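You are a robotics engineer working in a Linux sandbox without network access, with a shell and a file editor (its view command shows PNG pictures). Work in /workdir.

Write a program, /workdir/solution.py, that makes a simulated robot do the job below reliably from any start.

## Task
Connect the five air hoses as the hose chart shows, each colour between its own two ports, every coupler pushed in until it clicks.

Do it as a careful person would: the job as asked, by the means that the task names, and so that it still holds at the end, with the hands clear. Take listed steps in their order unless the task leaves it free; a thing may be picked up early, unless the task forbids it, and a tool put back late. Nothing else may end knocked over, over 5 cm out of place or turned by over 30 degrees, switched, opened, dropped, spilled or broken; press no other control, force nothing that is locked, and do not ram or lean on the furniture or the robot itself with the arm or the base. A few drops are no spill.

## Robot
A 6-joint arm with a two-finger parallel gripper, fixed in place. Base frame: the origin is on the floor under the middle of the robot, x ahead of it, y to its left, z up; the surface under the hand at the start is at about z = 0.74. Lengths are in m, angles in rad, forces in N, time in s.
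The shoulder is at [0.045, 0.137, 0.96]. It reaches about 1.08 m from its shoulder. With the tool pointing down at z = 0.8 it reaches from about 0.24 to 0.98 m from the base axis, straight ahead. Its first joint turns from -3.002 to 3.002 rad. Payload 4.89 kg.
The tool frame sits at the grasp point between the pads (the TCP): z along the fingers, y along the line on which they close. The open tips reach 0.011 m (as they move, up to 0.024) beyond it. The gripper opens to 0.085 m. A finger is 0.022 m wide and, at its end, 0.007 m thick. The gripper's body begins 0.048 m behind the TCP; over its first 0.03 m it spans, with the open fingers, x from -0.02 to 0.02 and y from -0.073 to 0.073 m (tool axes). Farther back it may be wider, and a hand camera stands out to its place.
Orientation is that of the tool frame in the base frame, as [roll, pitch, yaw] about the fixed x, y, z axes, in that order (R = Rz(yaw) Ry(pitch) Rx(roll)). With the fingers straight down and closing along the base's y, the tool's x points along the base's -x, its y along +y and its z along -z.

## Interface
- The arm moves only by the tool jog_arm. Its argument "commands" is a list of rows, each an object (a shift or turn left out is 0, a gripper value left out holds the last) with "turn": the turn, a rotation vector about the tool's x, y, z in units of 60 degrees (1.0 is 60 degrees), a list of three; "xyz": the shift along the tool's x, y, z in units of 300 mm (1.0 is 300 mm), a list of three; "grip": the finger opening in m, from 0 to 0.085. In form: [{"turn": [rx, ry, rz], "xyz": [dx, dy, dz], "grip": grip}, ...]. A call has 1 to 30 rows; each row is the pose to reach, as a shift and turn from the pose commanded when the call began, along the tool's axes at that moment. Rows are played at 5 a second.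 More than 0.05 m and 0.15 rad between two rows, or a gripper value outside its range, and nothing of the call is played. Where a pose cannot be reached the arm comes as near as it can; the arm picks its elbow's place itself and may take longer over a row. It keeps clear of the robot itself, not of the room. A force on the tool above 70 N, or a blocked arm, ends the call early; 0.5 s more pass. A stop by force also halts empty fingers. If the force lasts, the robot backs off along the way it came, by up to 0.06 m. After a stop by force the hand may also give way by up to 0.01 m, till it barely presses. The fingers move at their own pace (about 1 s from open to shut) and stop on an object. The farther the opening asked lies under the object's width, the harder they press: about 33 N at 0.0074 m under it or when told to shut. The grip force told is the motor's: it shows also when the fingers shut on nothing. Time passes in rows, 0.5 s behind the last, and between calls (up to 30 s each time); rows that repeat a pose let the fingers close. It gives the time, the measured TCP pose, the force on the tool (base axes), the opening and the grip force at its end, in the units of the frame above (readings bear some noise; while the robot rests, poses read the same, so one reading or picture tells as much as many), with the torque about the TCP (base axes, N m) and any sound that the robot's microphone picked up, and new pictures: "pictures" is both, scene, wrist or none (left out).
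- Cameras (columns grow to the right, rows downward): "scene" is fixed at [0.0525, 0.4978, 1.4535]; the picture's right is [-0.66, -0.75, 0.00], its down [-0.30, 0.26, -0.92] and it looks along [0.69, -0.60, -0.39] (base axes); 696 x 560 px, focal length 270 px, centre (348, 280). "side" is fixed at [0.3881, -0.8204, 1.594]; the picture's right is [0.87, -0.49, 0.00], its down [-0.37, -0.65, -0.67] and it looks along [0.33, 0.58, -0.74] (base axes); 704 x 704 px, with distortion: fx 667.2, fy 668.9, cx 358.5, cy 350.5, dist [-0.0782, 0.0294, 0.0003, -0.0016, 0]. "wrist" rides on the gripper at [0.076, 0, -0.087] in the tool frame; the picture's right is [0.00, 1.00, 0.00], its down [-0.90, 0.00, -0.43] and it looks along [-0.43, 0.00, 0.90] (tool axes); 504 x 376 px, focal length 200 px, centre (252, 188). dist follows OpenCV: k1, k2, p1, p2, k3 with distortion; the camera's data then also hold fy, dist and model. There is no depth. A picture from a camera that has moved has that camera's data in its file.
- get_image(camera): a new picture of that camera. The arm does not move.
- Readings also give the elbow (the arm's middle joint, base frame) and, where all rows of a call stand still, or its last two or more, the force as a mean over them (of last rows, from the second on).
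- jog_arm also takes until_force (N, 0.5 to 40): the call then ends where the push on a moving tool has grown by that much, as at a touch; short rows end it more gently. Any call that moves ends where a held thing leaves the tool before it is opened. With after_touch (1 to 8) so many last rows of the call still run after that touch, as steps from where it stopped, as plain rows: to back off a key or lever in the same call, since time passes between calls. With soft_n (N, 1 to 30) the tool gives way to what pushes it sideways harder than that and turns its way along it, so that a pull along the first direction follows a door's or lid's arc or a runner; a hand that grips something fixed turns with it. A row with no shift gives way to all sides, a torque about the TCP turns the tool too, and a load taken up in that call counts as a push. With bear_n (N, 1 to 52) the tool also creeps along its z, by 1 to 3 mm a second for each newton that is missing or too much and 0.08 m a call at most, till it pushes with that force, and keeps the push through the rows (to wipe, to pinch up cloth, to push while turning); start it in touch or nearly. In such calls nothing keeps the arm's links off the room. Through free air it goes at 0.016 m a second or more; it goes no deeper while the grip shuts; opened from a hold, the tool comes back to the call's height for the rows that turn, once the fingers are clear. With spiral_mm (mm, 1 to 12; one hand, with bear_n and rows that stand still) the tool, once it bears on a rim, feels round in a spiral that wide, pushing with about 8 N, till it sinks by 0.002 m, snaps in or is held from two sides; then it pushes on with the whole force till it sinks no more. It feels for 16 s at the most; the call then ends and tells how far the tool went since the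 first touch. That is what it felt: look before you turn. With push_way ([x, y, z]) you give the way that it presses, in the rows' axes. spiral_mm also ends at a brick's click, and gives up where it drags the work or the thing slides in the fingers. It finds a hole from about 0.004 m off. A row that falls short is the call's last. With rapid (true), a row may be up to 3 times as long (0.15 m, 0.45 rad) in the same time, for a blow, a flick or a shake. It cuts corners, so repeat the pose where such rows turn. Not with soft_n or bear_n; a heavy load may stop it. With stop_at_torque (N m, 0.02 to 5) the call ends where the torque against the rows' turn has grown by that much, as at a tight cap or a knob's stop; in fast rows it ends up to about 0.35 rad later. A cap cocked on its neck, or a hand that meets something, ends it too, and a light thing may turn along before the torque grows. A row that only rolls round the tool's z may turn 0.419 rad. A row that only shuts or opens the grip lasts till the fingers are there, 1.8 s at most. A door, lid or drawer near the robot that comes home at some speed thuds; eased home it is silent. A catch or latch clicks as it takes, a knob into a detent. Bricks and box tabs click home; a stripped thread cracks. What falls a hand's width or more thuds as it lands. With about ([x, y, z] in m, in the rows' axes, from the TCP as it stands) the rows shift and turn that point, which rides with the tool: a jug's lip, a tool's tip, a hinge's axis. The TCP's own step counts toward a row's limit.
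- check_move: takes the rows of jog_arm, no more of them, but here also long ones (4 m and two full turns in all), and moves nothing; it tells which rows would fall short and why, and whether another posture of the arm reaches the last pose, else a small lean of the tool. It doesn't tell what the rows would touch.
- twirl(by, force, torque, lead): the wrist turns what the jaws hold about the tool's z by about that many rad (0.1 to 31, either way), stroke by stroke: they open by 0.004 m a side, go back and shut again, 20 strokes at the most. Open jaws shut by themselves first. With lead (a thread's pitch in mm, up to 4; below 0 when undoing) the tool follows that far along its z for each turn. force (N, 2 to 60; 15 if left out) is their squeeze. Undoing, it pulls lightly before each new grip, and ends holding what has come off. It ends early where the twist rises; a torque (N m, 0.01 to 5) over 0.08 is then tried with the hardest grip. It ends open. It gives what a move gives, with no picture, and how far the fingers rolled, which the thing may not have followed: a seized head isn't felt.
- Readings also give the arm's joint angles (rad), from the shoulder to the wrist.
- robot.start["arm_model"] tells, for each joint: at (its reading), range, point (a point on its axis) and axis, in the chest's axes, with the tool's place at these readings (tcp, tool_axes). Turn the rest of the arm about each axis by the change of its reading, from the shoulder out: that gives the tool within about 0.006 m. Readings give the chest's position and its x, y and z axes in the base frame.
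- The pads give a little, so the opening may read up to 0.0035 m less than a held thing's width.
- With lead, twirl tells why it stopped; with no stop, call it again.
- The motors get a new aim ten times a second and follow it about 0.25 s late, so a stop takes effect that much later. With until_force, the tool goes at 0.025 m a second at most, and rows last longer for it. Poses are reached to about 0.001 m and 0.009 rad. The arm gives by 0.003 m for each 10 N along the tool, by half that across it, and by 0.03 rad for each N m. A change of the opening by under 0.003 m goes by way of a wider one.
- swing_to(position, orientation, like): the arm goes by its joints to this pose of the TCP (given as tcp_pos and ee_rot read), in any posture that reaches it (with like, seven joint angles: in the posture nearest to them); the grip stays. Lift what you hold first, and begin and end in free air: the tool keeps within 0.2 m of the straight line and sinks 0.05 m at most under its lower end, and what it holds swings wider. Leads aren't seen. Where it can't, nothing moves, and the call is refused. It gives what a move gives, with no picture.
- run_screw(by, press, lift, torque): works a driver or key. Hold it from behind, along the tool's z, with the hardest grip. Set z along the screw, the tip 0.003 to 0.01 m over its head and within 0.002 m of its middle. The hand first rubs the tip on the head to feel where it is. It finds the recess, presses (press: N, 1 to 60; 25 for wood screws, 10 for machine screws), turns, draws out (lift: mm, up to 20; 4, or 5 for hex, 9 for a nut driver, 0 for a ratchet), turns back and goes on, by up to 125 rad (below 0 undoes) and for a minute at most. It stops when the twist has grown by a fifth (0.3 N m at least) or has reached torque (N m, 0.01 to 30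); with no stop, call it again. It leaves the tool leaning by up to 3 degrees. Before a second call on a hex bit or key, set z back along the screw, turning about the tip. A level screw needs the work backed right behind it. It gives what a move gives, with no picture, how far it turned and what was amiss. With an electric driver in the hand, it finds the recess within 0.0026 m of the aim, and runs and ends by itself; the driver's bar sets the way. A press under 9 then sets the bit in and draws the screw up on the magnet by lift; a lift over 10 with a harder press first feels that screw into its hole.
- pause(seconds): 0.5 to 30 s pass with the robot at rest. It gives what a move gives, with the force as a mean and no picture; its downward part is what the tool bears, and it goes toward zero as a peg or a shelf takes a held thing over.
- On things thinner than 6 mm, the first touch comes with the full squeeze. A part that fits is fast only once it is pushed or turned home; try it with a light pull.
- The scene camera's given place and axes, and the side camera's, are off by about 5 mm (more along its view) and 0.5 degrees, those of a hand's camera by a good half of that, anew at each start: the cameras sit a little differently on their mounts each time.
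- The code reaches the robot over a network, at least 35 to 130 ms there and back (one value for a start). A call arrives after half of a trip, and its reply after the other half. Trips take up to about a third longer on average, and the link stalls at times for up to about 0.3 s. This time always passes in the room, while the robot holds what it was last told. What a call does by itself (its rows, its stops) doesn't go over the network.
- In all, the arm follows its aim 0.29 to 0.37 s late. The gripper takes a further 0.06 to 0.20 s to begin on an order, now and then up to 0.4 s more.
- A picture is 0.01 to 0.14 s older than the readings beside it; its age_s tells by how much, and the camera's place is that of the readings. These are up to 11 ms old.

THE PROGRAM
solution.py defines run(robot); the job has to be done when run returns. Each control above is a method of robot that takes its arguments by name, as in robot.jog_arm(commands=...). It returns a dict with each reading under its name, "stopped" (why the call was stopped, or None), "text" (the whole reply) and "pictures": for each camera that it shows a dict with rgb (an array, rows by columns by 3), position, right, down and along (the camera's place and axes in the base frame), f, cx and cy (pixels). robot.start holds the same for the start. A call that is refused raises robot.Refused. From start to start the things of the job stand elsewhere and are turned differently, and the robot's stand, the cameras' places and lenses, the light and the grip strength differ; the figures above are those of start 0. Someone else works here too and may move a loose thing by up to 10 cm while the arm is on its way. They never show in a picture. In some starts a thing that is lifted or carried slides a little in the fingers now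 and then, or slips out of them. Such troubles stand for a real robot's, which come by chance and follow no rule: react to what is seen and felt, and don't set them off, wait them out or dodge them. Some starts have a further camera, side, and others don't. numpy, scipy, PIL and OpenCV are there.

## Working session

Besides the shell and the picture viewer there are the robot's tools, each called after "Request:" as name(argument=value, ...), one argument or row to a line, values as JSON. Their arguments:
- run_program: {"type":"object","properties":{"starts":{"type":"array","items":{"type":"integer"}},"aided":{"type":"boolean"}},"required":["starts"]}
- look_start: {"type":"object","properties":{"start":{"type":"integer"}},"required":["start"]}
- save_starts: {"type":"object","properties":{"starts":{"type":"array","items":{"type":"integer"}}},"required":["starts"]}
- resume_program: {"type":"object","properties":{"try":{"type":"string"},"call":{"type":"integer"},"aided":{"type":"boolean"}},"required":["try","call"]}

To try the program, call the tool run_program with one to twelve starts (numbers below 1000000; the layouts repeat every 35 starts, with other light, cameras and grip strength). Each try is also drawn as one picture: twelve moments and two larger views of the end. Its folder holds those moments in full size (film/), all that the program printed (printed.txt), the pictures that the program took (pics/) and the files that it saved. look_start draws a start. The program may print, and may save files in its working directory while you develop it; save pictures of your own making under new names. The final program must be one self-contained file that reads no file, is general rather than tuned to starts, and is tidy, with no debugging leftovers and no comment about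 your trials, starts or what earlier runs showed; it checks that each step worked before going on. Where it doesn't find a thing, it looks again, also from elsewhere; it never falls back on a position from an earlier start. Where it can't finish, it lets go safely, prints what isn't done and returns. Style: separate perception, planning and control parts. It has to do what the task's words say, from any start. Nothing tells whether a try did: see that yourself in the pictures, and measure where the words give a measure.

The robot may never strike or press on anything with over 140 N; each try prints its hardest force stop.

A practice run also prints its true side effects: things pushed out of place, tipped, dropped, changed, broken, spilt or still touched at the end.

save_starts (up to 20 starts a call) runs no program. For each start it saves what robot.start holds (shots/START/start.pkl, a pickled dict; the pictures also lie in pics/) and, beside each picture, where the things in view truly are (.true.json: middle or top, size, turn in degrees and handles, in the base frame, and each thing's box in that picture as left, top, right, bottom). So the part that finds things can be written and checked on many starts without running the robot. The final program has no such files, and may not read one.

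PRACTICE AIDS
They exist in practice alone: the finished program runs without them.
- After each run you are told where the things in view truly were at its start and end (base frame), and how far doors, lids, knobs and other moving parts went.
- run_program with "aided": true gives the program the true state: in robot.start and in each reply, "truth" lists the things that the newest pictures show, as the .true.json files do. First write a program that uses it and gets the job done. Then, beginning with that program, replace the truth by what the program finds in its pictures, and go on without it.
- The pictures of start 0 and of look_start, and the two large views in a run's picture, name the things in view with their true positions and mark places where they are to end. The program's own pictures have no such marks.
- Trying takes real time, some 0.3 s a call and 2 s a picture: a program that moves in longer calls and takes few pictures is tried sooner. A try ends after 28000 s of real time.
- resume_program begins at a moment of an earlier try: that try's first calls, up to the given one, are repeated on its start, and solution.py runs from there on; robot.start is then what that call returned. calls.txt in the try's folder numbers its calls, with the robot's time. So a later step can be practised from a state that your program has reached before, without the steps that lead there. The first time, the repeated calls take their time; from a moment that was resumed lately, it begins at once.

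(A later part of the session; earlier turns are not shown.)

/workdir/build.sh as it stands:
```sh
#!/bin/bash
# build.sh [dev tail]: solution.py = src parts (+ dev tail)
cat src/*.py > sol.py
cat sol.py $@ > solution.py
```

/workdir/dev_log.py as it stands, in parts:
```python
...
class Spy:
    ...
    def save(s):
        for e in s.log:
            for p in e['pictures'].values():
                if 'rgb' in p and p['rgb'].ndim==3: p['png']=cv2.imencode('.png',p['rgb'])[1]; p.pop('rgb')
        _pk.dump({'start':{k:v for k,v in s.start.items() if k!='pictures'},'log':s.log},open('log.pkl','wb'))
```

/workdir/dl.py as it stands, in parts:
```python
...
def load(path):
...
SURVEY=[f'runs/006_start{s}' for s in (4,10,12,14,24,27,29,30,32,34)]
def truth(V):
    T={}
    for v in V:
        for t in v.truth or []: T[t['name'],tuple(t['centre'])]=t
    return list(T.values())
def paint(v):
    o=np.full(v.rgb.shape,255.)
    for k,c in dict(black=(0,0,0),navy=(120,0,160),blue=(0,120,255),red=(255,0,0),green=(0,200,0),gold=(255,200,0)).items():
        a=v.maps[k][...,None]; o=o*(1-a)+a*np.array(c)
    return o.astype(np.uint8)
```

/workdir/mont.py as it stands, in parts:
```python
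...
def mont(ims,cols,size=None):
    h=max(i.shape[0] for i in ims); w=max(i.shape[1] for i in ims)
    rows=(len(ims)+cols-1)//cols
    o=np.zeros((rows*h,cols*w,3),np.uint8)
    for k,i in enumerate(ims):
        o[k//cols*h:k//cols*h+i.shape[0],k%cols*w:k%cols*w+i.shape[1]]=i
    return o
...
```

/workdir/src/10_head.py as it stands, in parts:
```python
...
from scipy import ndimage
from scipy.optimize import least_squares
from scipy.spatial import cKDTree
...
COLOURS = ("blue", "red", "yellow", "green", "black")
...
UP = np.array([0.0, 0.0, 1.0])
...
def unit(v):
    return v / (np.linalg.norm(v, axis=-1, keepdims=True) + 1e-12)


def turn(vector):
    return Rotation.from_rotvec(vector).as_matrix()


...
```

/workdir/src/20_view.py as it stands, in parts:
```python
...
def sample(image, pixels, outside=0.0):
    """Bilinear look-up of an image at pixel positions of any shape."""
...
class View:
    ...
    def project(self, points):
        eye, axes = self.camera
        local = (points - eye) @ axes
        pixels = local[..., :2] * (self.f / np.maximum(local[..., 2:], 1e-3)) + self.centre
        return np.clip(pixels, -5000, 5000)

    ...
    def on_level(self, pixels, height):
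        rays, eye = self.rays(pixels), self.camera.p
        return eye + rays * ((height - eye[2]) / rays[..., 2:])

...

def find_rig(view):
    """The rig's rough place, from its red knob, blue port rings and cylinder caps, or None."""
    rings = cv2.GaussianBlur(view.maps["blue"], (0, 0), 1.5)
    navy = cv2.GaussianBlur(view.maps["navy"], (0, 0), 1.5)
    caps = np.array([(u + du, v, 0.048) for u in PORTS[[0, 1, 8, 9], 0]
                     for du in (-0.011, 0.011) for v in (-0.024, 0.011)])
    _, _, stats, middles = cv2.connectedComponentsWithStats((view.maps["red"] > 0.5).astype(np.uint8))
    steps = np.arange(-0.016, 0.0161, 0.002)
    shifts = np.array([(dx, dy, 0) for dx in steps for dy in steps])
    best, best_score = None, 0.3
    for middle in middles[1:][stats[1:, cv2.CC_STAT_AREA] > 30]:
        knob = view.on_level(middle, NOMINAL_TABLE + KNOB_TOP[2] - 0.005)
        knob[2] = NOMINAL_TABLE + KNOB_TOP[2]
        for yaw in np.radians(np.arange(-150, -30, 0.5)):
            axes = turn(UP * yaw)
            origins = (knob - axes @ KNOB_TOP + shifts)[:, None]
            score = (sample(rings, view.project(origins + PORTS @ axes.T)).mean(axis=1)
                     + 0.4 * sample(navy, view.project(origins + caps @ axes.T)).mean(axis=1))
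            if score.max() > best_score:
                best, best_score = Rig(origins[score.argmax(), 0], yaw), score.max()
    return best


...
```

```bash
cd /workdir; cat src/50_kin.py src/70_arm.py dev_log.py dev_survey.py dl.py mont.py
```

```text
# ======================================================================================
# Planning
# ======================================================================================

class Kinematics:
    """The arm's posture (elbow up, wrist outward) for a pose of the tool."""

    def __init__(self, start):
        model = start["arm_model"]
        points, axes = np.array(model["point"]), np.array(model["axis"])

        def in_plane(v):
            return np.linalg.norm(v - axes[1] * (v @ axes[1]))

        self.shoulder = np.array(start["chest position"]) + points[0]
        self.upper_arm, self.forearm = in_plane(points[3] - points[1]), in_plane(points[4] - points[3])
        self.offset = (points[5] - points[0]) @ axes[1]
        self.wrist = abs((points[6] - points[5]) @ axes[5])
        self.hand = (np.array(model["tcp"]) - points[5]) @ axes[6]
        self.spin_limit = model["range"][6][1] - 0.08

    def angles(self, pose):
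        """The arm's heading and the hand's pitch, side lean and spin."""
        x, y, _ = pose.p - self.hand * pose.R[:, 2] - self.shoulder
        heading = np.arctan2(y, x) - np.arcsin(min(1.0, self.offset / np.hypot(x, y)))
        m = turn(-UP * heading) @ pose.R @ FINGERS_DOWN
        return np.array([heading, np.arctan2(m[0, 2], m[2, 2]), -np.arcsin(np.clip(m[1, 2], -1, 1)),
                         np.arctan2(m[1, 0], m[1, 1])])

    def joints(self, pose):
        """The elbow, the forearm's end, the wrist's bend and its centre; None out of reach."""
        heading, pitch, lean, spin = self.angles(pose)
        if abs(spin) > self.spin_limit or abs(lean) > 1.2 or not -1.6 < pitch < 1.0:
            return None
        ahead, left, _ = turn(UP * heading).T
        centre = pose.p - self.hand * pose.R[:, 2]
        bend = centre + self.wrist * unit(np.cross(left, pose.R[:, 2]))
        end = bend - self.offset * left
        span = np.linalg.norm(end - self.shoulder)
        if not 0.25 < span < self.upper_arm + self.forearm - 0.012:
            return None
        way = (end - self.shoulder) / span
        along = (span ** 2 + self.upper_arm ** 2 - self.forearm ** 2) / (2 * span)
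        elbow = self.shoulder + way * along + np.cross(way, left) * np.sqrt(self.upper_arm ** 2 - along ** 2)
        return elbow, end, bend, centre

    def between(self, start, goal, step=0.04, turn_step=0.13):
        """Poses from start (left out) to goal that turn the wrist within its limits."""
        first, last = self.angles(start), self.angles(goal)
        count = max(1, int(np.ceil(np.linalg.norm(goal.p - start.p) / step)))
        while True:
            shares = np.linspace(0, 1, count + 1)[:, None]
            angles = first + (last - first) * shares
            turns = Rotation.from_euler("Z", angles[:, :1]) * Rotation.from_euler("YXZ", angles[:, 1:])
            largest = (turns[:-1].inv() * turns[1:]).magnitude().max()
            if largest <= turn_step:
                break
            count = max(count + 1, int(count * largest / turn_step))
        places = start.p + (goal.p - start.p) * shares
        return [Pose(p, R @ FINGERS_DOWN) for p, R in zip(places[1:], turns.as_matrix()[1:])]


def aim_camera(camera_in_tool, eye, target, heading=0.0, lift=0.3):
    """The tool pose that puts the camera at eye, with the target above the fingers in the picture."""
    level = turn(UP * heading) @ FINGERS_DOWN @ camera_in_tool.R
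    sight, wanted = level @ np.array([0, -np.sin(lift), np.cos(lift)]), unit(target - eye)
    swing = unit(np.cross(sight, wanted)) * np.arccos(np.clip(sight @ wanted, -1, 1))
    R = turn(swing) @ level @ camera_in_tool.R.T
    return Pose(eye - R @ camera_in_tool.p, R)


# ======================================================================================
# Control
# ======================================================================================

class Arm:
    """Moves the tool along lists of poses and keeps the newest readings."""

    def __init__(self, robot):
        self.robot, self.kinematics, self.mount = robot, Kinematics(robot.start), Mount()
        self.clicks = 0
        self._note(robot.start)
        given = View(robot.start["pictures"]["wrist"], self.pose, self.opening, self.mount).given
        self.camera_in_tool = Pose(self.pose.R.T @ (given.p - self.pose.p), self.pose.R.T @ given.R)

    def _note(self, reply):
        self.pose = Pose(np.array(reply["tcp_pos"]), Rotation.from_euler("xyz", reply["ee_rot"]).as_matrix())
        self.opening = reply["opening"]
        self.force = np.array(reply.get("mean force", reply["wrist_force"]))
        self.stopped = reply["stopped"]
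        self.clicks += any(word in str(reply.get("heard", "")) for word in ("snap", "click"))

    def follow(self, poses, grip=None, **options):
        """Plays the poses; False if the arm was stopped on the way."""
        for first in range(0, len(poses), 30):
            p, R = self.pose
            rows = [{"xyz": (R.T @ (pose.p - p) / 0.3).tolist(),
                     "turn": (turn_vector(R.T @ pose.R) / (np.pi / 3)).tolist()}
                    for pose in poses[first:first + 30]]
            if grip is not None:
                rows = [dict(row, grip=float(grip)) for row in rows]
            self._note(self.robot.jog_arm(commands=rows, **options))
            if self.stopped:
                return False
        return True

    def move(self, *goals, step=0.04, rest=0, grip=None, **options):
        poses = [self.pose]
        for goal in goals:
            poses += self.kinematics.between(poses[-1], goal, step)
        return self.follow(poses[1:] + poses[-1:] * rest, grip, **options)

    def shift(self, way, **options):
        return self.move(Pose(self.pose.p + way, self.pose.R), **options)

    def set_grip(self, width):
        self.follow([self.pose] * 4, width)

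    def look(self):
        self._note(self.robot.pause(seconds=0.5))
        picture = self.robot.get_image(camera="wrist")["pictures"]["wrist"]
        return View(picture, self.pose, self.opening, self.mount)




import pickle as _pk
class Spy:
    def __init__(s, robot):
        s.robot=robot; s.start=robot.start; s.Refused=robot.Refused; s.log=[]; s.last={k:v for k,v in robot.start.items() if k!='pictures'}; s.tag=''; s.n=0
    def __getattr__(s, name):
        def call(**kw):
            r=getattr(s.robot,name)(**kw); s.n+=1
            if 'tcp_pos' in r: s.last={k:v for k,v in r.items() if k!='pictures'}
            if r.get('pictures'):
                e=dict(s.last); e.update(pictures=r['pictures'],truth=r.get('truth'),tag=s.tag,call=s.n); s.log.append(e)
            return r
        return call
    def save(s):
        for e in s.log:
            for p in e['pictures'].values():
                if 'rgb' in p and p['rgb'].ndim==3: p['png']=cv2.imencode('.png',p['rgb'])[1]; p.pop('rgb')
        _pk.dump({'start':{k:v for k,v in s.start.items() if k!='pictures'},'log':s.log},open('log.pkl','wb'))


def run(robot):
    robot=Spy(robot); arm=Arm(robot); K=arm.kinematics
    def see(eye,target,heading=0.0,tag=''):
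        for k in range(30):
            pose=aim_camera(arm.camera_in_tool,eye,target,heading)
            if K.joints(pose) is not None: break
            eye=eye-0.01*unit(eye-K.shoulder)*[1,1,0]
        arm.move(pose); robot.tag=tag
        print(tag,k,np.round(arm.pose.p-pose.p,4),arm.stopped,np.round(K.joints(pose)[0]-robot.last['elbow'],3),np.round(K.angles(pose),2),robot.last['joint angles'])
        return arm.look()
    v=see(np.array([0.6,-0.2,1.22]),np.array([0.66,-0.2,0.74]),tag='over')
    arm.mount.white=table_colour(v); rig=find_rig(v); print(rig.origin,np.degrees(rig.yaw))
    B=lambda *p: rig.to_base(p)
    see(B(0.25,-0.1,0.40),B(0.25,0.32,0.13),tag='chart')
    V=[see(B(0.11,-0.04,0.22),B(0.11,0,0.056),0,'cal'),
       see(B(0.25,0.0,0.22),B(0.33,0,0.056),-1.5,'cal'),
       see(B(0.36,-0.13,0.16),B(0.36,0,0.056),0,'cal'),
       see(B(0.53,-0.03,0.22),B(0.53,0,0.056),0,'cal'),
       see(B(0.44,0.0,0.22),B(0.36,0,0.056),1.3,'cal')]
    r=calibrate(V,rig,arm.mount); print(r and (r.origin,np.degrees(r.yaw)),arm.mount.shift)
    for u,v,t in ((0.58,-0.18,-0.03),(0.31,-0.18,-0.03),(0.04,-0.18,-0.03),(0.04,0.0,0),(0.31,0.0,0),(0.58,0.0,0),(0.58,0.14,0.1),(0.31,0.14,0.1),(0.04,0.14,0.1)):
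        see(B(u,v,0.36),B(u,t,0),0,'area')
    robot.save()
from sol import *
import pickle,time,os,sys
from mont import mont,save
def load(path):
    D=pickle.load(open(path+'/log.pkl','rb')); m=Mount(); V=[]
    for e in D['log']:
        if 'wrist' not in e['pictures']: continue
        p=e['pictures']['wrist']; p['rgb']=cv2.imdecode(p['png'],1)
        v=View(p,Pose(np.array(e['tcp_pos']),Rotation.from_euler('xyz',e['ee_rot']).as_matrix()),e['opening'],m); v.tag=e['tag']; v.truth=e.get('truth'); v.e=e; V.append(v)
    m.white=table_colour(V[0])
    if os.path.exists(path+'/cal.pkl'): o,y,m.shift,m.twist=pickle.load(open(path+'/cal.pkl','rb')); rig=Rig(o,y)
    else:
        rig=calibrate(V[2:7],find_rig(V[0]),m); pickle.dump((rig.origin,rig.yaw,m.shift,m.twist),open(path+'/cal.pkl','wb'))
    return D,V,rig,m
SURVEY=[f'runs/006_start{s}' for s in (4,10,12,14,24,27,29,30,32,34)]
def truth(V):
    T={}
    for v in V:
        for t in v.truth or []: T[t['name'],tuple(t['centre'])]=t
    return list(T.values())
def paint(v):
    o=np.full(v.rgb.shape,255.)
    for k,c in dict(black=(0,0,0),navy=(120,0,160),blue=(0,120,255),red=(255,0,0),green=(0,200,0),gold=(255,200,0)).items():
        a=v.maps[k][...,None]; o=o*(1-a)+a*np.array(c)
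    return o.astype(np.uint8)
import sys,pickle,cv2,numpy as np
def load(i): return pickle.load(open(f'shots/{i}/start.pkl','rb'))
def mont(ims,cols,size=None):
    h=max(i.shape[0] for i in ims); w=max(i.shape[1] for i in ims)
    rows=(len(ims)+cols-1)//cols
    o=np.zeros((rows*h,cols*w,3),np.uint8)
    for k,i in enumerate(ims):
        o[k//cols*h:k//cols*h+i.shape[0],k%cols*w:k%cols*w+i.shape[1]]=i
    return o
def save(n,rgb): cv2.imwrite(n,np.ascontiguousarray(rgb[...,::-1]))
```

```bash
cd /workdir; cat exp_lib.py show.py; ls runs v; python -c "
from dl import *
D,V,rig,m=load(SURVEY[0])
for t in truth(V): print({k:(v if k!='corners' else len(v)) for k,v in t.items()})
print([t for t in truth(V) if 'corners' in t][0]['corners'])
"
```

```text
import numpy as np, pickle, time
from scipy.spatial.transform import Rotation as Rot
UP=np.array([0,0,1.])
def unit(v): return np.asarray(v,float)/np.linalg.norm(v)
class Arm:
    def __init__(s,robot):
        s.robot=robot; s.log=[]; s.take(robot.start)
    def take(s,r):
        if 'tcp_pos' in r:
            s.r=r; s.p=np.array(r['tcp_pos']); s.R=Rot.from_euler('xyz',r['ee_rot']).as_matrix()
        return r
    def rows(s,poses,grip=None):
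        out=[]
        for p,R in poses:
            row={'xyz':list(map(float,s.R.T@(p-s.p)/0.3)),'turn':list(map(float,Rot.from_matrix(s.R.T@R).as_rotvec()/(np.pi/3)))}
            if grip is not None: row['grip']=grip
            out.append(row)
        return out
    def go(s,p,R=None,step=0.03,turn=0.12,grip=None,hold=0,say=False,**kw):
        R=s.R if R is None else R
        w=Rot.from_matrix(R@s.R.T).as_rotvec()
        n=int(max(1,np.ceil(np.linalg.norm(p-s.p)/step),np.ceil(np.linalg.norm(w)/turn)))
        poses=[(s.p+(p-s.p)*k/n,Rot.from_rotvec(w*k/n).as_matrix()@s.R) for k in range(1,n+1)]+[(p,R)]*hold
        while poses:
            r=s.take(s.robot.jog_arm(commands=s.rows(poses[:30],grip),**kw)); poses=poses[30:]
            if r['stopped'] or say: print(r['text'].split('joint angles')[0].replace('\n',' | '),{k:v for k,v in r.items() if k not in s.robot.start and k!='truth'},r['stopped'])
            if r['stopped']: break
        return r
    def look(s,tag,cams=('wrist','side')):
        e=dict(s.r); e['pictures']={}; e['tag']=tag; T={}
        for c in cams:
            r=s.robot.get_image(camera=c); e['pictures'].update(r['pictures'])
            for t in r.get('truth',[]): T[t['name'],tuple(t['centre'])]=t
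        e['truth']=list(T.values()); s.log.append(e); pickle.dump(s.log,open('log.pkl','wb')); return e
def coupler(T,col,near):
    cs=[t for t in T if t['name']==col+' coupler']; h=[t for t in T if t['name']==col+' hose'][0]
    t=min(cs,key=lambda t:np.linalg.norm(np.array(t['centre'])[:2]-near)); c=np.array(t['centre'])
    e=min(h['corners'],key=lambda e:np.linalg.norm(c-e))
    print(t,h)
    return c,unit(c-e)
def frame(a,side,th):
    z=np.cos(th)*a-np.sin(th)*side; x=np.sin(th)*a+np.cos(th)*side
    return np.array([x,np.cross(z,x),z]).T
def pick(A,c,a,th):
    up=unit(UP-a*a[2]); R=frame(a,up,th); G=c-a*0.0055
    p=G+up*(0.0235*np.sin(th)+0.011*np.cos(th)+0.0012-0.0075)-a*(0.0235*np.cos(th)-0.011*np.sin(th)+0.001)
    A.go(np.r_[A.p[:2],1.05]); A.go(np.r_[p[:2],1.0],R,grip=0.036)
    A.go(p+UP*0.04,R); A.go(p+UP*0.02,R); A.look('pre'); A.go(p,R,step=0.01,say=True)
    A.go(A.p,grip=0.0,hold=3,say=True); A.look('grip')
    return A.R.T@(c+a*0.0195-A.p)
def plug(A,tip,th,port,h):
    R=frame(-UP,-h,th)
    p=port-R@tip
    A.go(A.p+UP*0.10); A.look('lift')
    A.go(p+UP*0.07,R,step=0.02,say=True); A.go(p+UP*0.01,R); A.go(p+UP*0.004,R,hold=2,say=True); A.look('above')
    for k in range(14):
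        r=A.go(A.p-UP*0.002,say=True,hold=1)
        if r['wrist_force'][2]>40 or 'click' in r['text']: break
    A.look('in')
    A.go(A.p,grip=0.03,hold=3,say=True); A.go(A.p-A.R[:,2]*0.06,step=0.01,say=True); A.look('off')
    A.go(A.p+np.array([-0.05,0,0.15]));A.look('away')
from mont import *
import sys
L=pickle.load(open(sys.argv[1]+'/log.pkl','rb'))
sel=[int(a) for a in sys.argv[2:]] or range(len(L))
ims=[]
for k in sel:
    e=L[k]
    for c,p in e['pictures'].items():
        im=p['rgb'].copy()
        if c=='side': im=im[150:600,150:654][:376+74]
        im=np.ascontiguousarray(im[:450]); cv2.putText(im,f"{k} {e['tag']}",(5,20),0,.7,(255,0,255),2); ims.append(im)
save('v/a.png',mont(ims,4))
runs:
003_start0
004_start0
004_start10
004_start23
004_start30
005_start0
006_start10
006_start12
006_start14
006_start24
006_start27
006_start29
006_start30
006_start32
006_start34
006_start4

v:
a.png
side0.png
side1.png
side2.png
side3.png
side4.png
side5.png
{'name': 'blue hose', 'centre': [0.611, -0.224, 0.745], 'corners': 4, 'top_z': 0.749}
{'name': 'blue coupler', 'centre': [0.66, -0.078, 0.747], 'size': [0.015, 0.015, 0.039], 'yaw': 155.0, 'tilt': 90, 'foot_top_z': [0.74, 0.755]}
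{'name': 'blue coupler', 'centre': [0.557, -0.368, 0.748], 'size': [0.015, 0.015, 0.039], 'yaw': -112.0, 'tilt': 88, 'foot_top_z': [0.74, 0.756]}
{'name': 'red hose', 'centre': [0.791, -0.178, 0.752], 'corners': 4, 'top_z': 0.762}
{'name': 'red coupler', 'centre': [0.806, 0.029, 0.747], 'size': [0.015, 0.015, 0.039], 'yaw': -5.0, 'tilt': 90, 'foot_top_z': [0.737, 0.758]}
{'name': 'red coupler', 'centre': [0.764, -0.383, 0.749], 'size': [0.015, 0.015, 0.039], 'yaw': 163.0, 'tilt': 81, 'foot_top_z': [0.735, 0.762]}
{'name': 'yellow hose', 'centre': [0.838, -0.168, 0.743], 'corners': 4, 'top_z': 0.747}
{'name': 'yellow coupler', 'centre': [0.863, 0.122, 0.747], 'size': [0.015, 0.015, 0.039], 'yaw': -179.0, 'tilt': 90, 'foot_top_z': [0.74, 0.755]}
{'name': 'yellow coupler', 'centre': [0.791, -0.457, 0.747], 'size': [0.015, 0.015, 0.039], 'yaw': 176.0, 'tilt': 90, 'foot_top_z': [0.74, 0.755]}
{'name': 'green hose', 'centre': [0.573, -0.247, 0.744], 'corners': 4, 'top_z': 0.747}
{'name': 'green coupler', 'centre': [0.57, -0.064, 0.747], 'size': [0.015, 0.015, 0.039], 'yaw': 179.0, 'tilt': 90, 'foot_top_z': [0.74, 0.755]}
{'name': 'green coupler', 'centre': [0.575, -0.431, 0.747], 'size': [0.015, 0.015, 0.039], 'yaw': 177.0, 'tilt': 90, 'foot_top_z': [0.74, 0.755]}
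{'name': 'black hose', 'centre': [0.824, -0.239, 0.745], 'corners': 4, 'top_z': 0.747}
{'name': 'black coupler', 'centre': [0.788, -0.044, 0.747], 'size': [0.015, 0.015, 0.039], 'yaw': -176.0, 'tilt': 90, 'foot_top_z': [0.74, 0.755]}
{'name': 'black coupler', 'centre': [0.855, -0.435, 0.747], 'size': [0.015, 0.015, 0.039], 'yaw': -177.0, 'tilt': 90, 'foot_top_z': [0.74, 0.755]}
{'name': 'hose chart', 'centre': [1.023, -0.188, 0.873], 'size': [0.42, 0.193, 0.265], 'yaw': -93.0, 'tilt': 0, 'foot_top_z': [0.74, 1.005]}
[[0.653, -0.101, 0.747], [0.653, -0.101, 0.747], [0.566, -0.346, 0.749], [0.566, -0.346, 0.749]]
```

View /workdir/start0/pics/000_side.png

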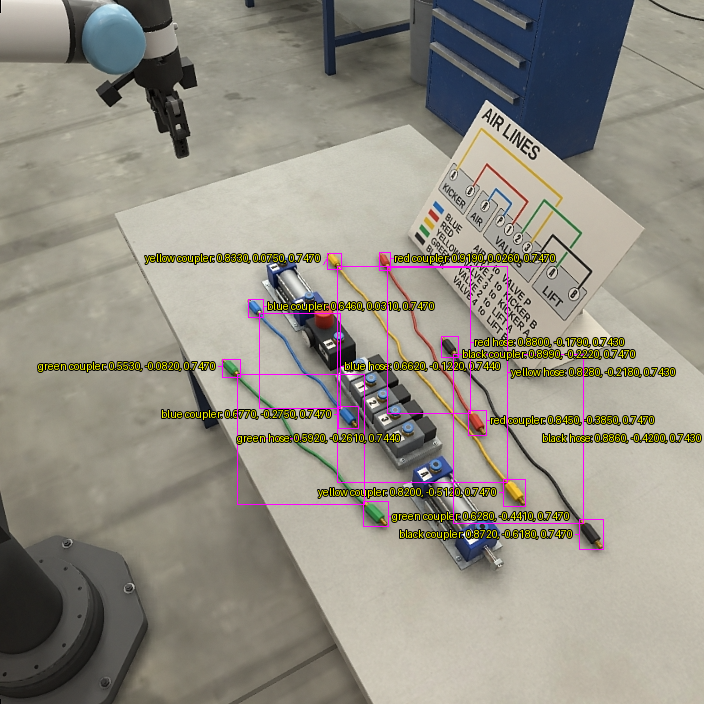

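```bash
cd /workdir; python -c "
from dl import *
D,V,rig,m=load(SURVEY[1])
save('v/a.png',mont([v.rgb for v in [V[0],V[1]]+V[7:16]+[paint(V[11])] if hasattr(v,'rgb')]+[paint(V[11])],4))
"
```

```text
(no output)
```

View /workdir/v/a.png

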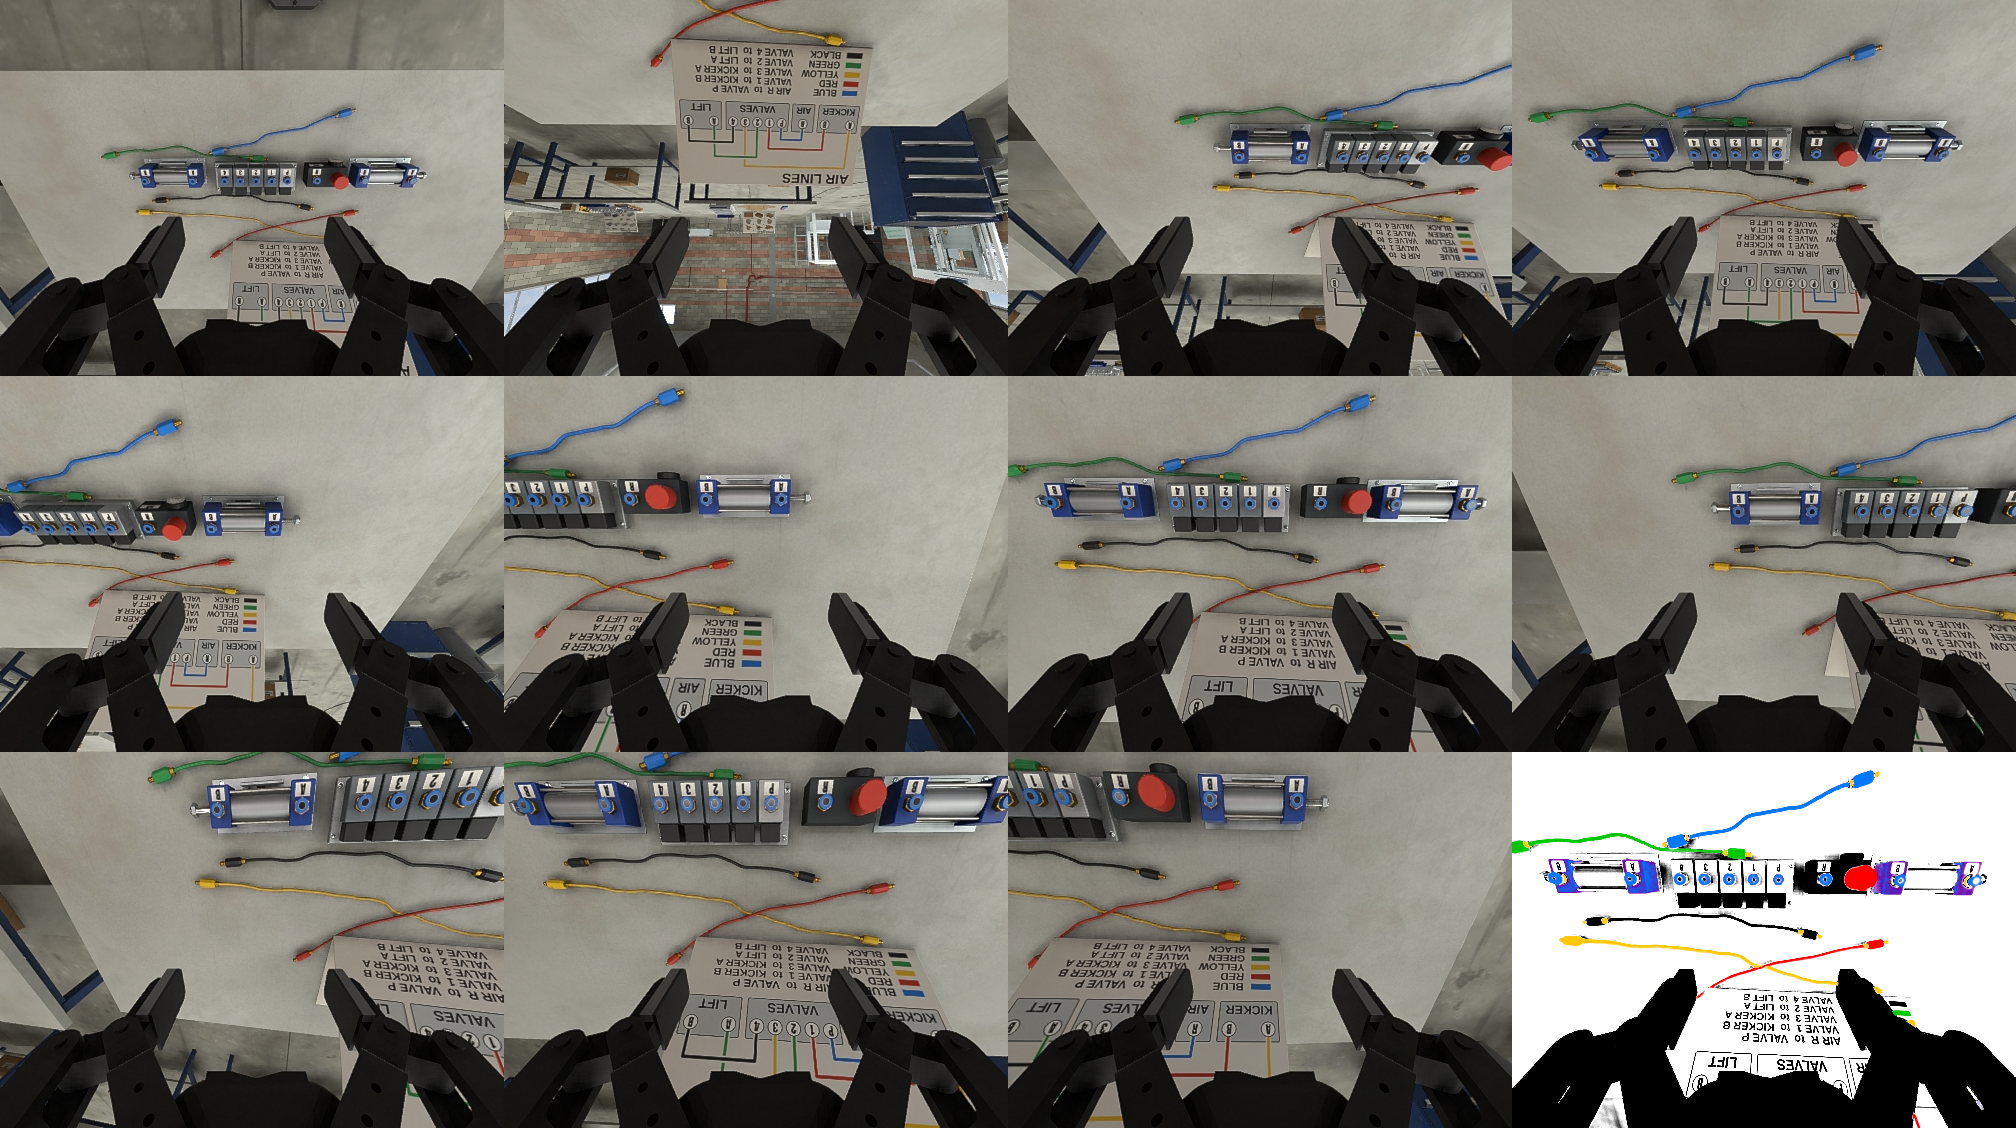

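```bash
cd /workdir; cat > src/25_chart.py <<'EOF'
class Chart:
    """The leaning board. Its own coordinates: x from the middle, y up from the foot."""

    LEAN, HALF_WIDTH, LENGTH = np.radians(30), 0.21, 0.305
    LEGEND = 1e-3 * np.array([(-172.3, y) for y in (91.0, 72.5, 54.3, 36.0, 18.0)])
    WIRES = 1e-3 * np.array([(x, 181.0) for x in (-183, -124.2, -73.6, -25, 2, 29.2, 56.5, 83.8, 126.4, 183)])

    def __init__(self, foot, yaw):
        self.foot, self.yaw = foot, yaw
        self.right, self.back, _ = turn(UP * yaw).T
        self.slope = self.back * np.sin(self.LEAN) + UP * np.cos(self.LEAN)

    def to_base(self, places):
        return self.foot + places[..., :1] * self.right + places[..., 1:] * self.slope

    def distance(self, points):
        """About the distance to the board and its stand."""
        offset = points - self.foot
        front = offset @ np.cross(self.right, self.slope)
        gaps = np.stack([np.abs(offset @ self.right) - self.HALF_WIDTH, front, -offset @ self.back,
                         offset[..., 2] - self.LENGTH * np.cos(self.LEAN), offset @ self.back - 0.2])
        return gaps.max(axis=0)

    def hides(self, eye, points):
        shares = np.linspace(0.02, 0.9, 24)[:, None, None]
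        flat = points.reshape(-1, 3)
        return (self.distance(flat + (eye - flat) * shares) < 0).any(axis=0).reshape(points.shape[:-1])


def find_chart(view, table):
    """The board's place, from its legend and the ends of its lines, or None."""
    maps = [cv2.GaussianBlur(view.maps[map_name(colour)], (0, 0), 1.5) for colour in COLOURS]
    lines = cv2.GaussianBlur(np.max(maps, axis=0), (0, 0), 0.8)
    patch = Chart.LEGEND[:, None] + np.array([(-0.013, 0), (0, 0), (0.013, 0)])
    wires = Chart.WIRES[:, None] + np.array([(0, -0.006), (0, 0.006)])

    def score(chart):
        pixels = view.project(chart.to_base(patch))
        legend = np.mean([sample(image, row).mean() for image, row in zip(maps, pixels)])
        return legend + 2 * sample(lines, view.project(chart.to_base(wires))).mean()

    _, _, stats, middles = cv2.connectedComponentsWithStats((view.maps["blue"] > 0.5).astype(np.uint8))
    charts = []
    for middle in middles[1:][stats[1:, cv2.CC_STAT_AREA] > 15]:
        for yaw in np.radians(np.arange(-125, -55, 0.7)):
            offset = Chart(UP * 0.002, yaw).to_base(Chart.LEGEND[0])
            charts.append(Chart(view.on_level(middle, table + offset[2]) - offset + UP * 0.002, yaw))
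    if not charts:
        return None
    best = max(charts, key=score)
    fit = minimize(lambda x: -score(Chart(best.foot + x[:3] * 0.002, best.yaw + x[3] * 0.01)), np.zeros(4),
                   method="Nelder-Mead", options={"initial_simplex": np.eye(5, 4), "maxfev": 200})
    return Chart(best.foot + fit.x[:3] * 0.002, best.yaw + fit.x[3] * 0.01) if -fit.fun > 0.8 else None


def read_chart(view, chart):
    """For each colour the two ports that its line joins, or None if that isn't clear."""
    image = view.rgb.astype(np.float32)
    span = np.stack(np.meshgrid(np.linspace(-0.01, 0.01, 21), np.linspace(-0.005, 0.005, 6)), axis=-1)
    strips = sample(image, view.project(chart.to_base(Chart.WIRES[:, None, None] + span))).mean(axis=1)
    paper = np.percentile(strips, 80, axis=1)
    lines = unit(np.clip(1 - strips / paper[:, None], 0, 1).sum(axis=1) ** 1.0)
    legend = sample(image, view.project(chart.to_base(Chart.LEGEND)))
    likeness = lines @ unit(1 - legend / np.median(paper, axis=0)).T
    _, slots = linear_sum_assignment(np.repeat(likeness, 2, axis=1), maximize=True)
    if likeness[np.arange(len(slots)), slots // 2].min() < 0.95 or np.sum(likeness.argmax(axis=1) != slots // 2) > 1:
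        return None
    return {colour: tuple(np.flatnonzero(slots // 2 == i).tolist()) for i, colour in enumerate(COLOURS)}


EOF
python - <<'EOF'
import re
s=open('/workdir/src/10_head.py').read()
s=s.replace("from scipy.optimize import least_squares","from scipy.optimize import least_squares, linear_sum_assignment, minimize")
open('/workdir/src/10_head.py','w').write(s)
s=open('/workdir/src/20_view.py').read()
s=s.replace('''def find_rig(view):''','''def map_name(colour):
    return "gold" if colour == "yellow" else colour


def find_rig(view):''')
open('/workdir/src/20_view.py','w').write(s)
s=open('/workdir/src/25_chart.py').read()
s=s.replace(" ** 1.0)",")")
open('/workdir/src/25_chart.py','w').write(s)
EOF
./build.sh; cat > t_chart.py <<'EOF'
from dl import *
import sol
for p in SURVEY:
    D,V,rig,m=load(p); t0=time.time(); c=find_chart(V[1],rig.table)
    t=[t for t in truth(V) if t['name']=='hose chart'][0]
    if c is None: print(p,None); continue
    print(p,round(time.time()-t0,2),np.round(c.foot+c.back*0.0965-t['centre'],4),round(np.degrees(c.yaw)-t['yaw'],1),read_chart(V[1],c))
EOF
python t_chart.py
```

```text
runs/006_start4 1.39 [ 0.4805  0.7089 -0.1038] -55.2 None
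runs/006_start10 1.94 [ 0.4081  0.7211 -0.1328] -7.4 None
runs/006_start12 0.85 [ 0.31    0.8704 -0.1159] 0.0 None
runs/006_start14 0.85 [ 0.3629  0.5434 -0.1633] -38.2 None
runs/006_start24 0.88 [ 0.3939  0.6946 -0.1742] -56.0 None
runs/006_start27 0.87 [ 0.3667  0.6773 -0.157 ] -63.5 None
runs/006_start29 1.28 [ 0.3194  0.706  -0.1429] -44.7 None
runs/006_start30 1.11 [ 0.4096  0.6945 -0.1483] -35.5 None
runs/006_start32 1.04 [ 0.4666  0.8345 -0.1503] -33.0 None
runs/006_start34 1.93 [ 0.3547  0.6897 -0.1355] -43.6 None
```

```bash
cd /workdir; python - <<'EOF'
s=open('/workdir/src/25_chart.py').read()
s=s.replace('''    wires = Chart.WIRES[:, None] + np.array([(0, -0.006), (0, 0.006)])
''','''    wires = Chart.WIRES[:, None] + np.array([(0, 0), (-0.012, 0), (0.012, 0)])
''')
s=s.replace('''        return legend + 2 * sample(lines, view.project(chart.to_base(wires))).mean()
''','''        return legend + np.mean(sample(lines, view.project(chart.to_base(wires))) @ [1, -0.5, -0.5])
''')
open('/workdir/src/25_chart.py','w').write(s)
EOF
./build.sh; python t_chart.py
```

```text
runs/006_start4 1.18 [-8.000e-04 -1.000e-04 -1.267e-01] 1.3 None
runs/006_start10 1.98 [-0.0003 -0.0013 -0.127 ] 1.0 None
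runs/006_start12 0.9 [-1.000e-04  1.000e-03 -1.262e-01] 1.5 None
runs/006_start14 None
runs/006_start24 None
runs/006_start27 0.58 [-0.0006 -0.0003 -0.1312] 0.2 None
runs/006_start29 0.88 [-0.0005  0.0007 -0.1272] 1.4 None
runs/006_start30 0.94 [-0.0019 -0.0005 -0.1281] 0.4 None
runs/006_start32 1.12 [-0.0023  0.0012 -0.1246] 0.4 None
runs/006_start34 1.91 [-0.0027  0.0004 -0.1245] 1.3 None
```

```bash
cd /workdir; cat > t.py <<'EOF'
from dl import *
ims=[]
for p in SURVEY[:6]:
    D,V,rig,m=load(p); v=V[1]
    t=[t for t in truth(V) if t['name']=='hose chart'][0]
    yaw=np.radians(t['yaw']); c=Chart(np.zeros(3),yaw); c.foot=np.r_[t['centre'][:2],0.742]-c.back*0.0965
    c2=find_chart(v,rig.table)
    im=cv2.resize(v.rgb,None,fx=3,fy=3,interpolation=cv2.INTER_CUBIC)
    for cc,col in ((c,(255,0,255)),(c2,(0,255,255))):
        if cc is None: continue
        for q in v.project(cc.to_base(np.r_[Chart.LEGEND,Chart.WIRES])): cv2.circle(im,tuple(np.round(q*3+1).astype(int)),2,col,-1)
    ims.append(im[50:600,440:1120])
save('v/a.png',mont(ims,3))
EOF
python t.py
```

```text
(no output)
```

View /workdir/v/a.png

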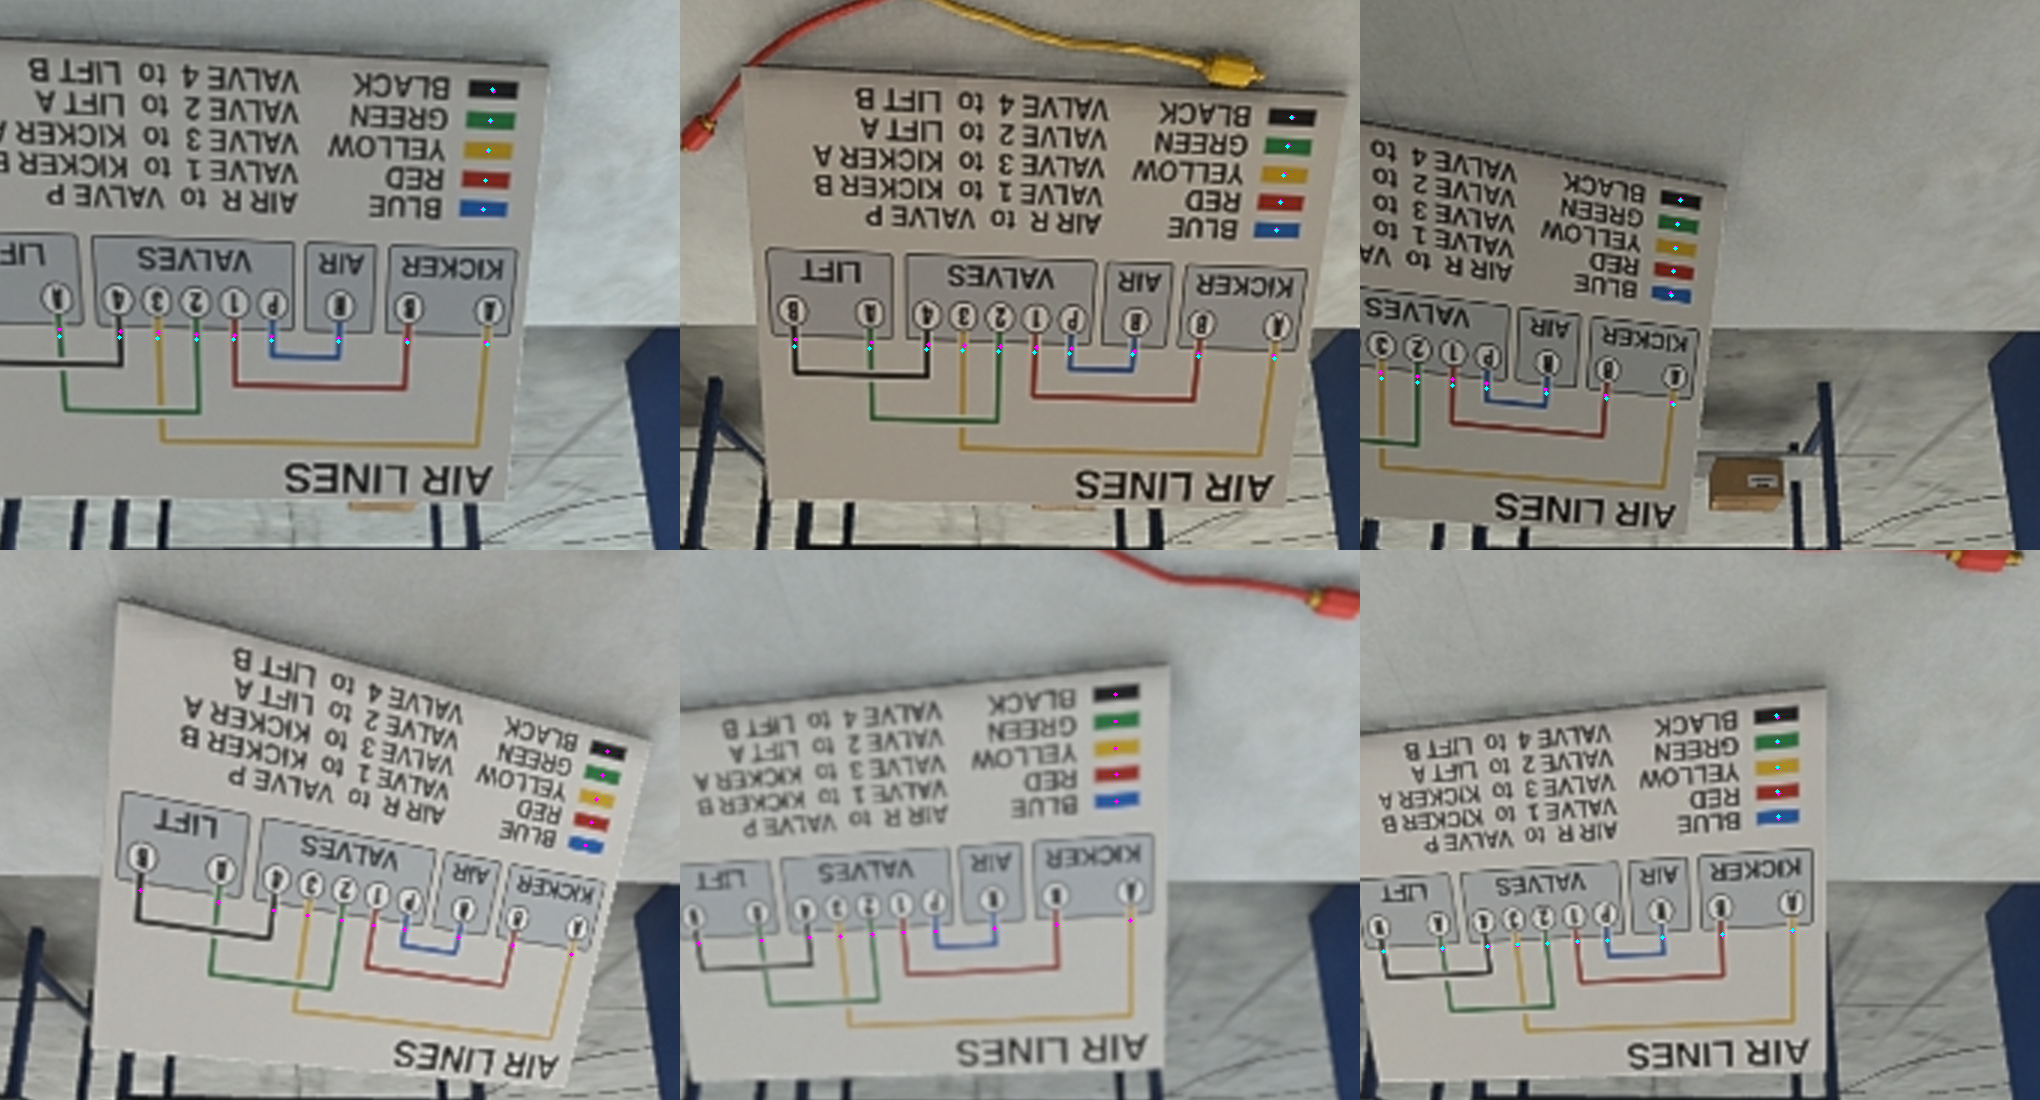

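```bash
cd /workdir; python - <<'EOF'
s=open('/workdir/src/25_chart.py').read()
s=s.replace("(x, 181.0)","(x, 189.0)")
s=s.replace('''    lines = cv2.GaussianBlur(np.max(maps, axis=0), (0, 0), 0.8)
''','''    lines = -np.log(cv2.GaussianBlur(view.rgb.min(axis=2).astype(np.float32), (0, 0), 0.8) + 20)
''')
s=s.replace('''        return legend + np.mean(sample(lines, view.project(chart.to_base(wires))) @ [1, -0.5, -0.5])
''','''        ink = sample(lines, view.project(chart.to_base(wires)))
        return legend + 2 * np.clip(ink[:, 0] - ink[:, 1:].max(axis=1), -0.1, 0.5).mean()
''')
s=s.replace('''    fit = minimize(lambda x: -score(Chart(best.foot + x[:3] * 0.002, best.yaw + x[3] * 0.01)), np.zeros(4),
                   method="Nelder-Mead", options={"initial_simplex": np.eye(5, 4), "maxfev": 200})
    return Chart(best.foot + fit.x[:3] * 0.002, best.yaw + fit.x[3] * 0.01) if -fit.fun > 0.8 else None
''','''
    def moved(x):
        return Chart(best.foot + [0.002 * x[0], 0.002 * x[1], 0], best.yaw + 0.01 * x[2])

    fit = minimize(lambda x: -score(moved(x)), np.zeros(3), method="Nelder-Mead",
                   options={"initial_simplex": np.eye(4, 3), "maxfev": 120})
    return moved(fit.x) if -fit.fun > 0.9 else None
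''')
s=s.replace("np.linspace(-0.005, 0.005, 6)","np.linspace(-0.003, 0.003, 4)")
s=s.replace('''    lines = unit(np.clip(1 - strips / paper[:, None], 0, 1).sum(axis=1))
''','''    lines = unit((1 - strips[:, 5:-5] / paper[:, None]).sum(axis=1))
''')
s=s.replace("    _, slots =","    print(np.round(likeness.max(axis=1),2),np.round(np.sort(likeness,axis=1)[:,-2],2),likeness.argmax(axis=1))\n    _, slots =")
open('/workdir/src/25_chart.py','w').write(s)
EOF
./build.sh; python t_chart.py
```

```text
[0.99 0.99 0.98 0.98 0.98 1.   1.   1.   1.   1.  ] [0.9  0.95 0.94 0.94 0.96 0.98 0.89 0.96 0.98 0.96] [2 1 0 0 1 3 2 4 3 4]
runs/006_start4 1.1 [-0.0015  0.0002 -0.1314] -0.3 {'blue': (2, 3), 'red': (1, 4), 'yellow': (0, 6), 'green': (5, 8), 'black': (7, 9)}
[0.99 0.99 0.97 0.96 0.98 0.99 0.99 1.   1.   1.  ] [0.91 0.95 0.95 0.96 0.96 0.99 0.92 0.97 0.98 0.96] [2 1 0 4 1 3 2 4 3 4]
runs/006_start10 2.28 [ 0.0004 -0.0004 -0.1305] 0.0 {'blue': (2, 3), 'red': (1, 4), 'yellow': (0, 6), 'green': (5, 8), 'black': (7, 9)}
[0.98 0.99 0.97 0.97 0.99 1.   0.99 1.   1.   1.  ] [0.92 0.96 0.96 0.96 0.95 0.99 0.91 0.97 0.98 0.97] [2 1 0 0 1 3 2 4 3 4]
runs/006_start12 0.77 [ 0.0016  0.0003 -0.1312] 0.3 {'blue': (2, 3), 'red': (1, 4), 'yellow': (0, 6), 'green': (5, 8), 'black': (7, 9)}
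[0.97 0.98 0.98 0.97 0.99 0.99 0.98 1.   0.99 1.  ] [0.93 0.97 0.96 0.96 0.96 0.99 0.91 0.97 0.99 0.97] [2 1 0 0 1 3 2 4 3 4]
runs/006_start14 0.7 [-0.0023 -0.0006 -0.1308] -0.4 {'blue': (2, 3), 'red': (1, 4), 'yellow': (0, 6), 'green': (5, 8), 'black': (7, 9)}
[0.98 0.99 0.99 0.98 0.99 0.99 0.98 1.   0.99 1.  ] [0.92 0.95 0.94 0.94 0.96 0.99 0.93 0.97 0.99 0.97] [2 1 0 0 1 3 2 4 3 4]
runs/006_start24 0.71 [-1.200e-03 -1.000e-04 -1.313e-01] -0.3 {'blue': (2, 3), 'red': (1, 4), 'yellow': (0, 6), 'green': (5, 8), 'black': (7, 9)}
[0.99 0.99 0.97 0.97 0.98 0.99 0.99 1.   0.99 1.  ] [0.92 0.96 0.96 0.95 0.97 0.99 0.92 0.97 0.99 0.97] [2 1 0 0 1 3 2 4 4 4]
runs/006_start27 0.72 [-0.001  -0.0003 -0.1312] 0.1 {'blue': (2, 3), 'red': (1, 4), 'yellow': (0, 6), 'green': (5, 8), 'black': (7, 9)}
[0.99 0.99 0.97 0.97 0.99 0.99 0.99 1.   0.99 1.  ] [0.91 0.97 0.94 0.95 0.95 0.99 0.91 0.97 0.99 0.97] [2 1 0 0 1 3 2 4 3 4]
runs/006_start29 1.06 [ 0.0004  0.0002 -0.1314] 0.2 {'blue': (2, 3), 'red': (1, 4), 'yellow': (0, 6), 'green': (5, 8), 'black': (7, 9)}
[0.99 0.99 0.97 0.98 0.99 1.   0.99 1.   0.99 1.  ] [0.9  0.95 0.96 0.93 0.94 0.98 0.91 0.96 0.99 0.96] [2 1 0 0 1 3 2 4 3 4]
runs/006_start30 0.77 [-0.0021 -0.0004 -0.1308] -0.3 {'blue': (2, 3), 'red': (1, 4), 'yellow': (0, 6), 'green': (5, 8), 'black': (7, 9)}
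[1.   1.   0.98 0.98 0.99 1.   1.   1.   1.   1.  ] [0.89 0.94 0.95 0.95 0.96 0.98 0.88 0.97 0.98 0.97] [2 1 0 0 1 3 2 4 3 4]
runs/006_start32 0.88 [ 0.     -0.     -0.1311] -0.6 {'blue': (2, 3), 'red': (1, 4), 'yellow': (0, 6), 'green': (5, 8), 'black': (7, 9)}
[0.99 0.99 0.96 0.96 0.98 1.   0.99 1.   0.99 1.  ] [0.88 0.96 0.96 0.96 0.96 0.98 0.89 0.96 0.99 0.96] [2 1 4 0 1 3 2 4 3 4]
runs/006_start34 1.97 [ 9.000e-04 -1.000e-04 -1.311e-01] 0.1 {'blue': (2, 3), 'red': (1, 4), 'yellow': (0, 6), 'green': (5, 8), 'black': (7, 9)}
```

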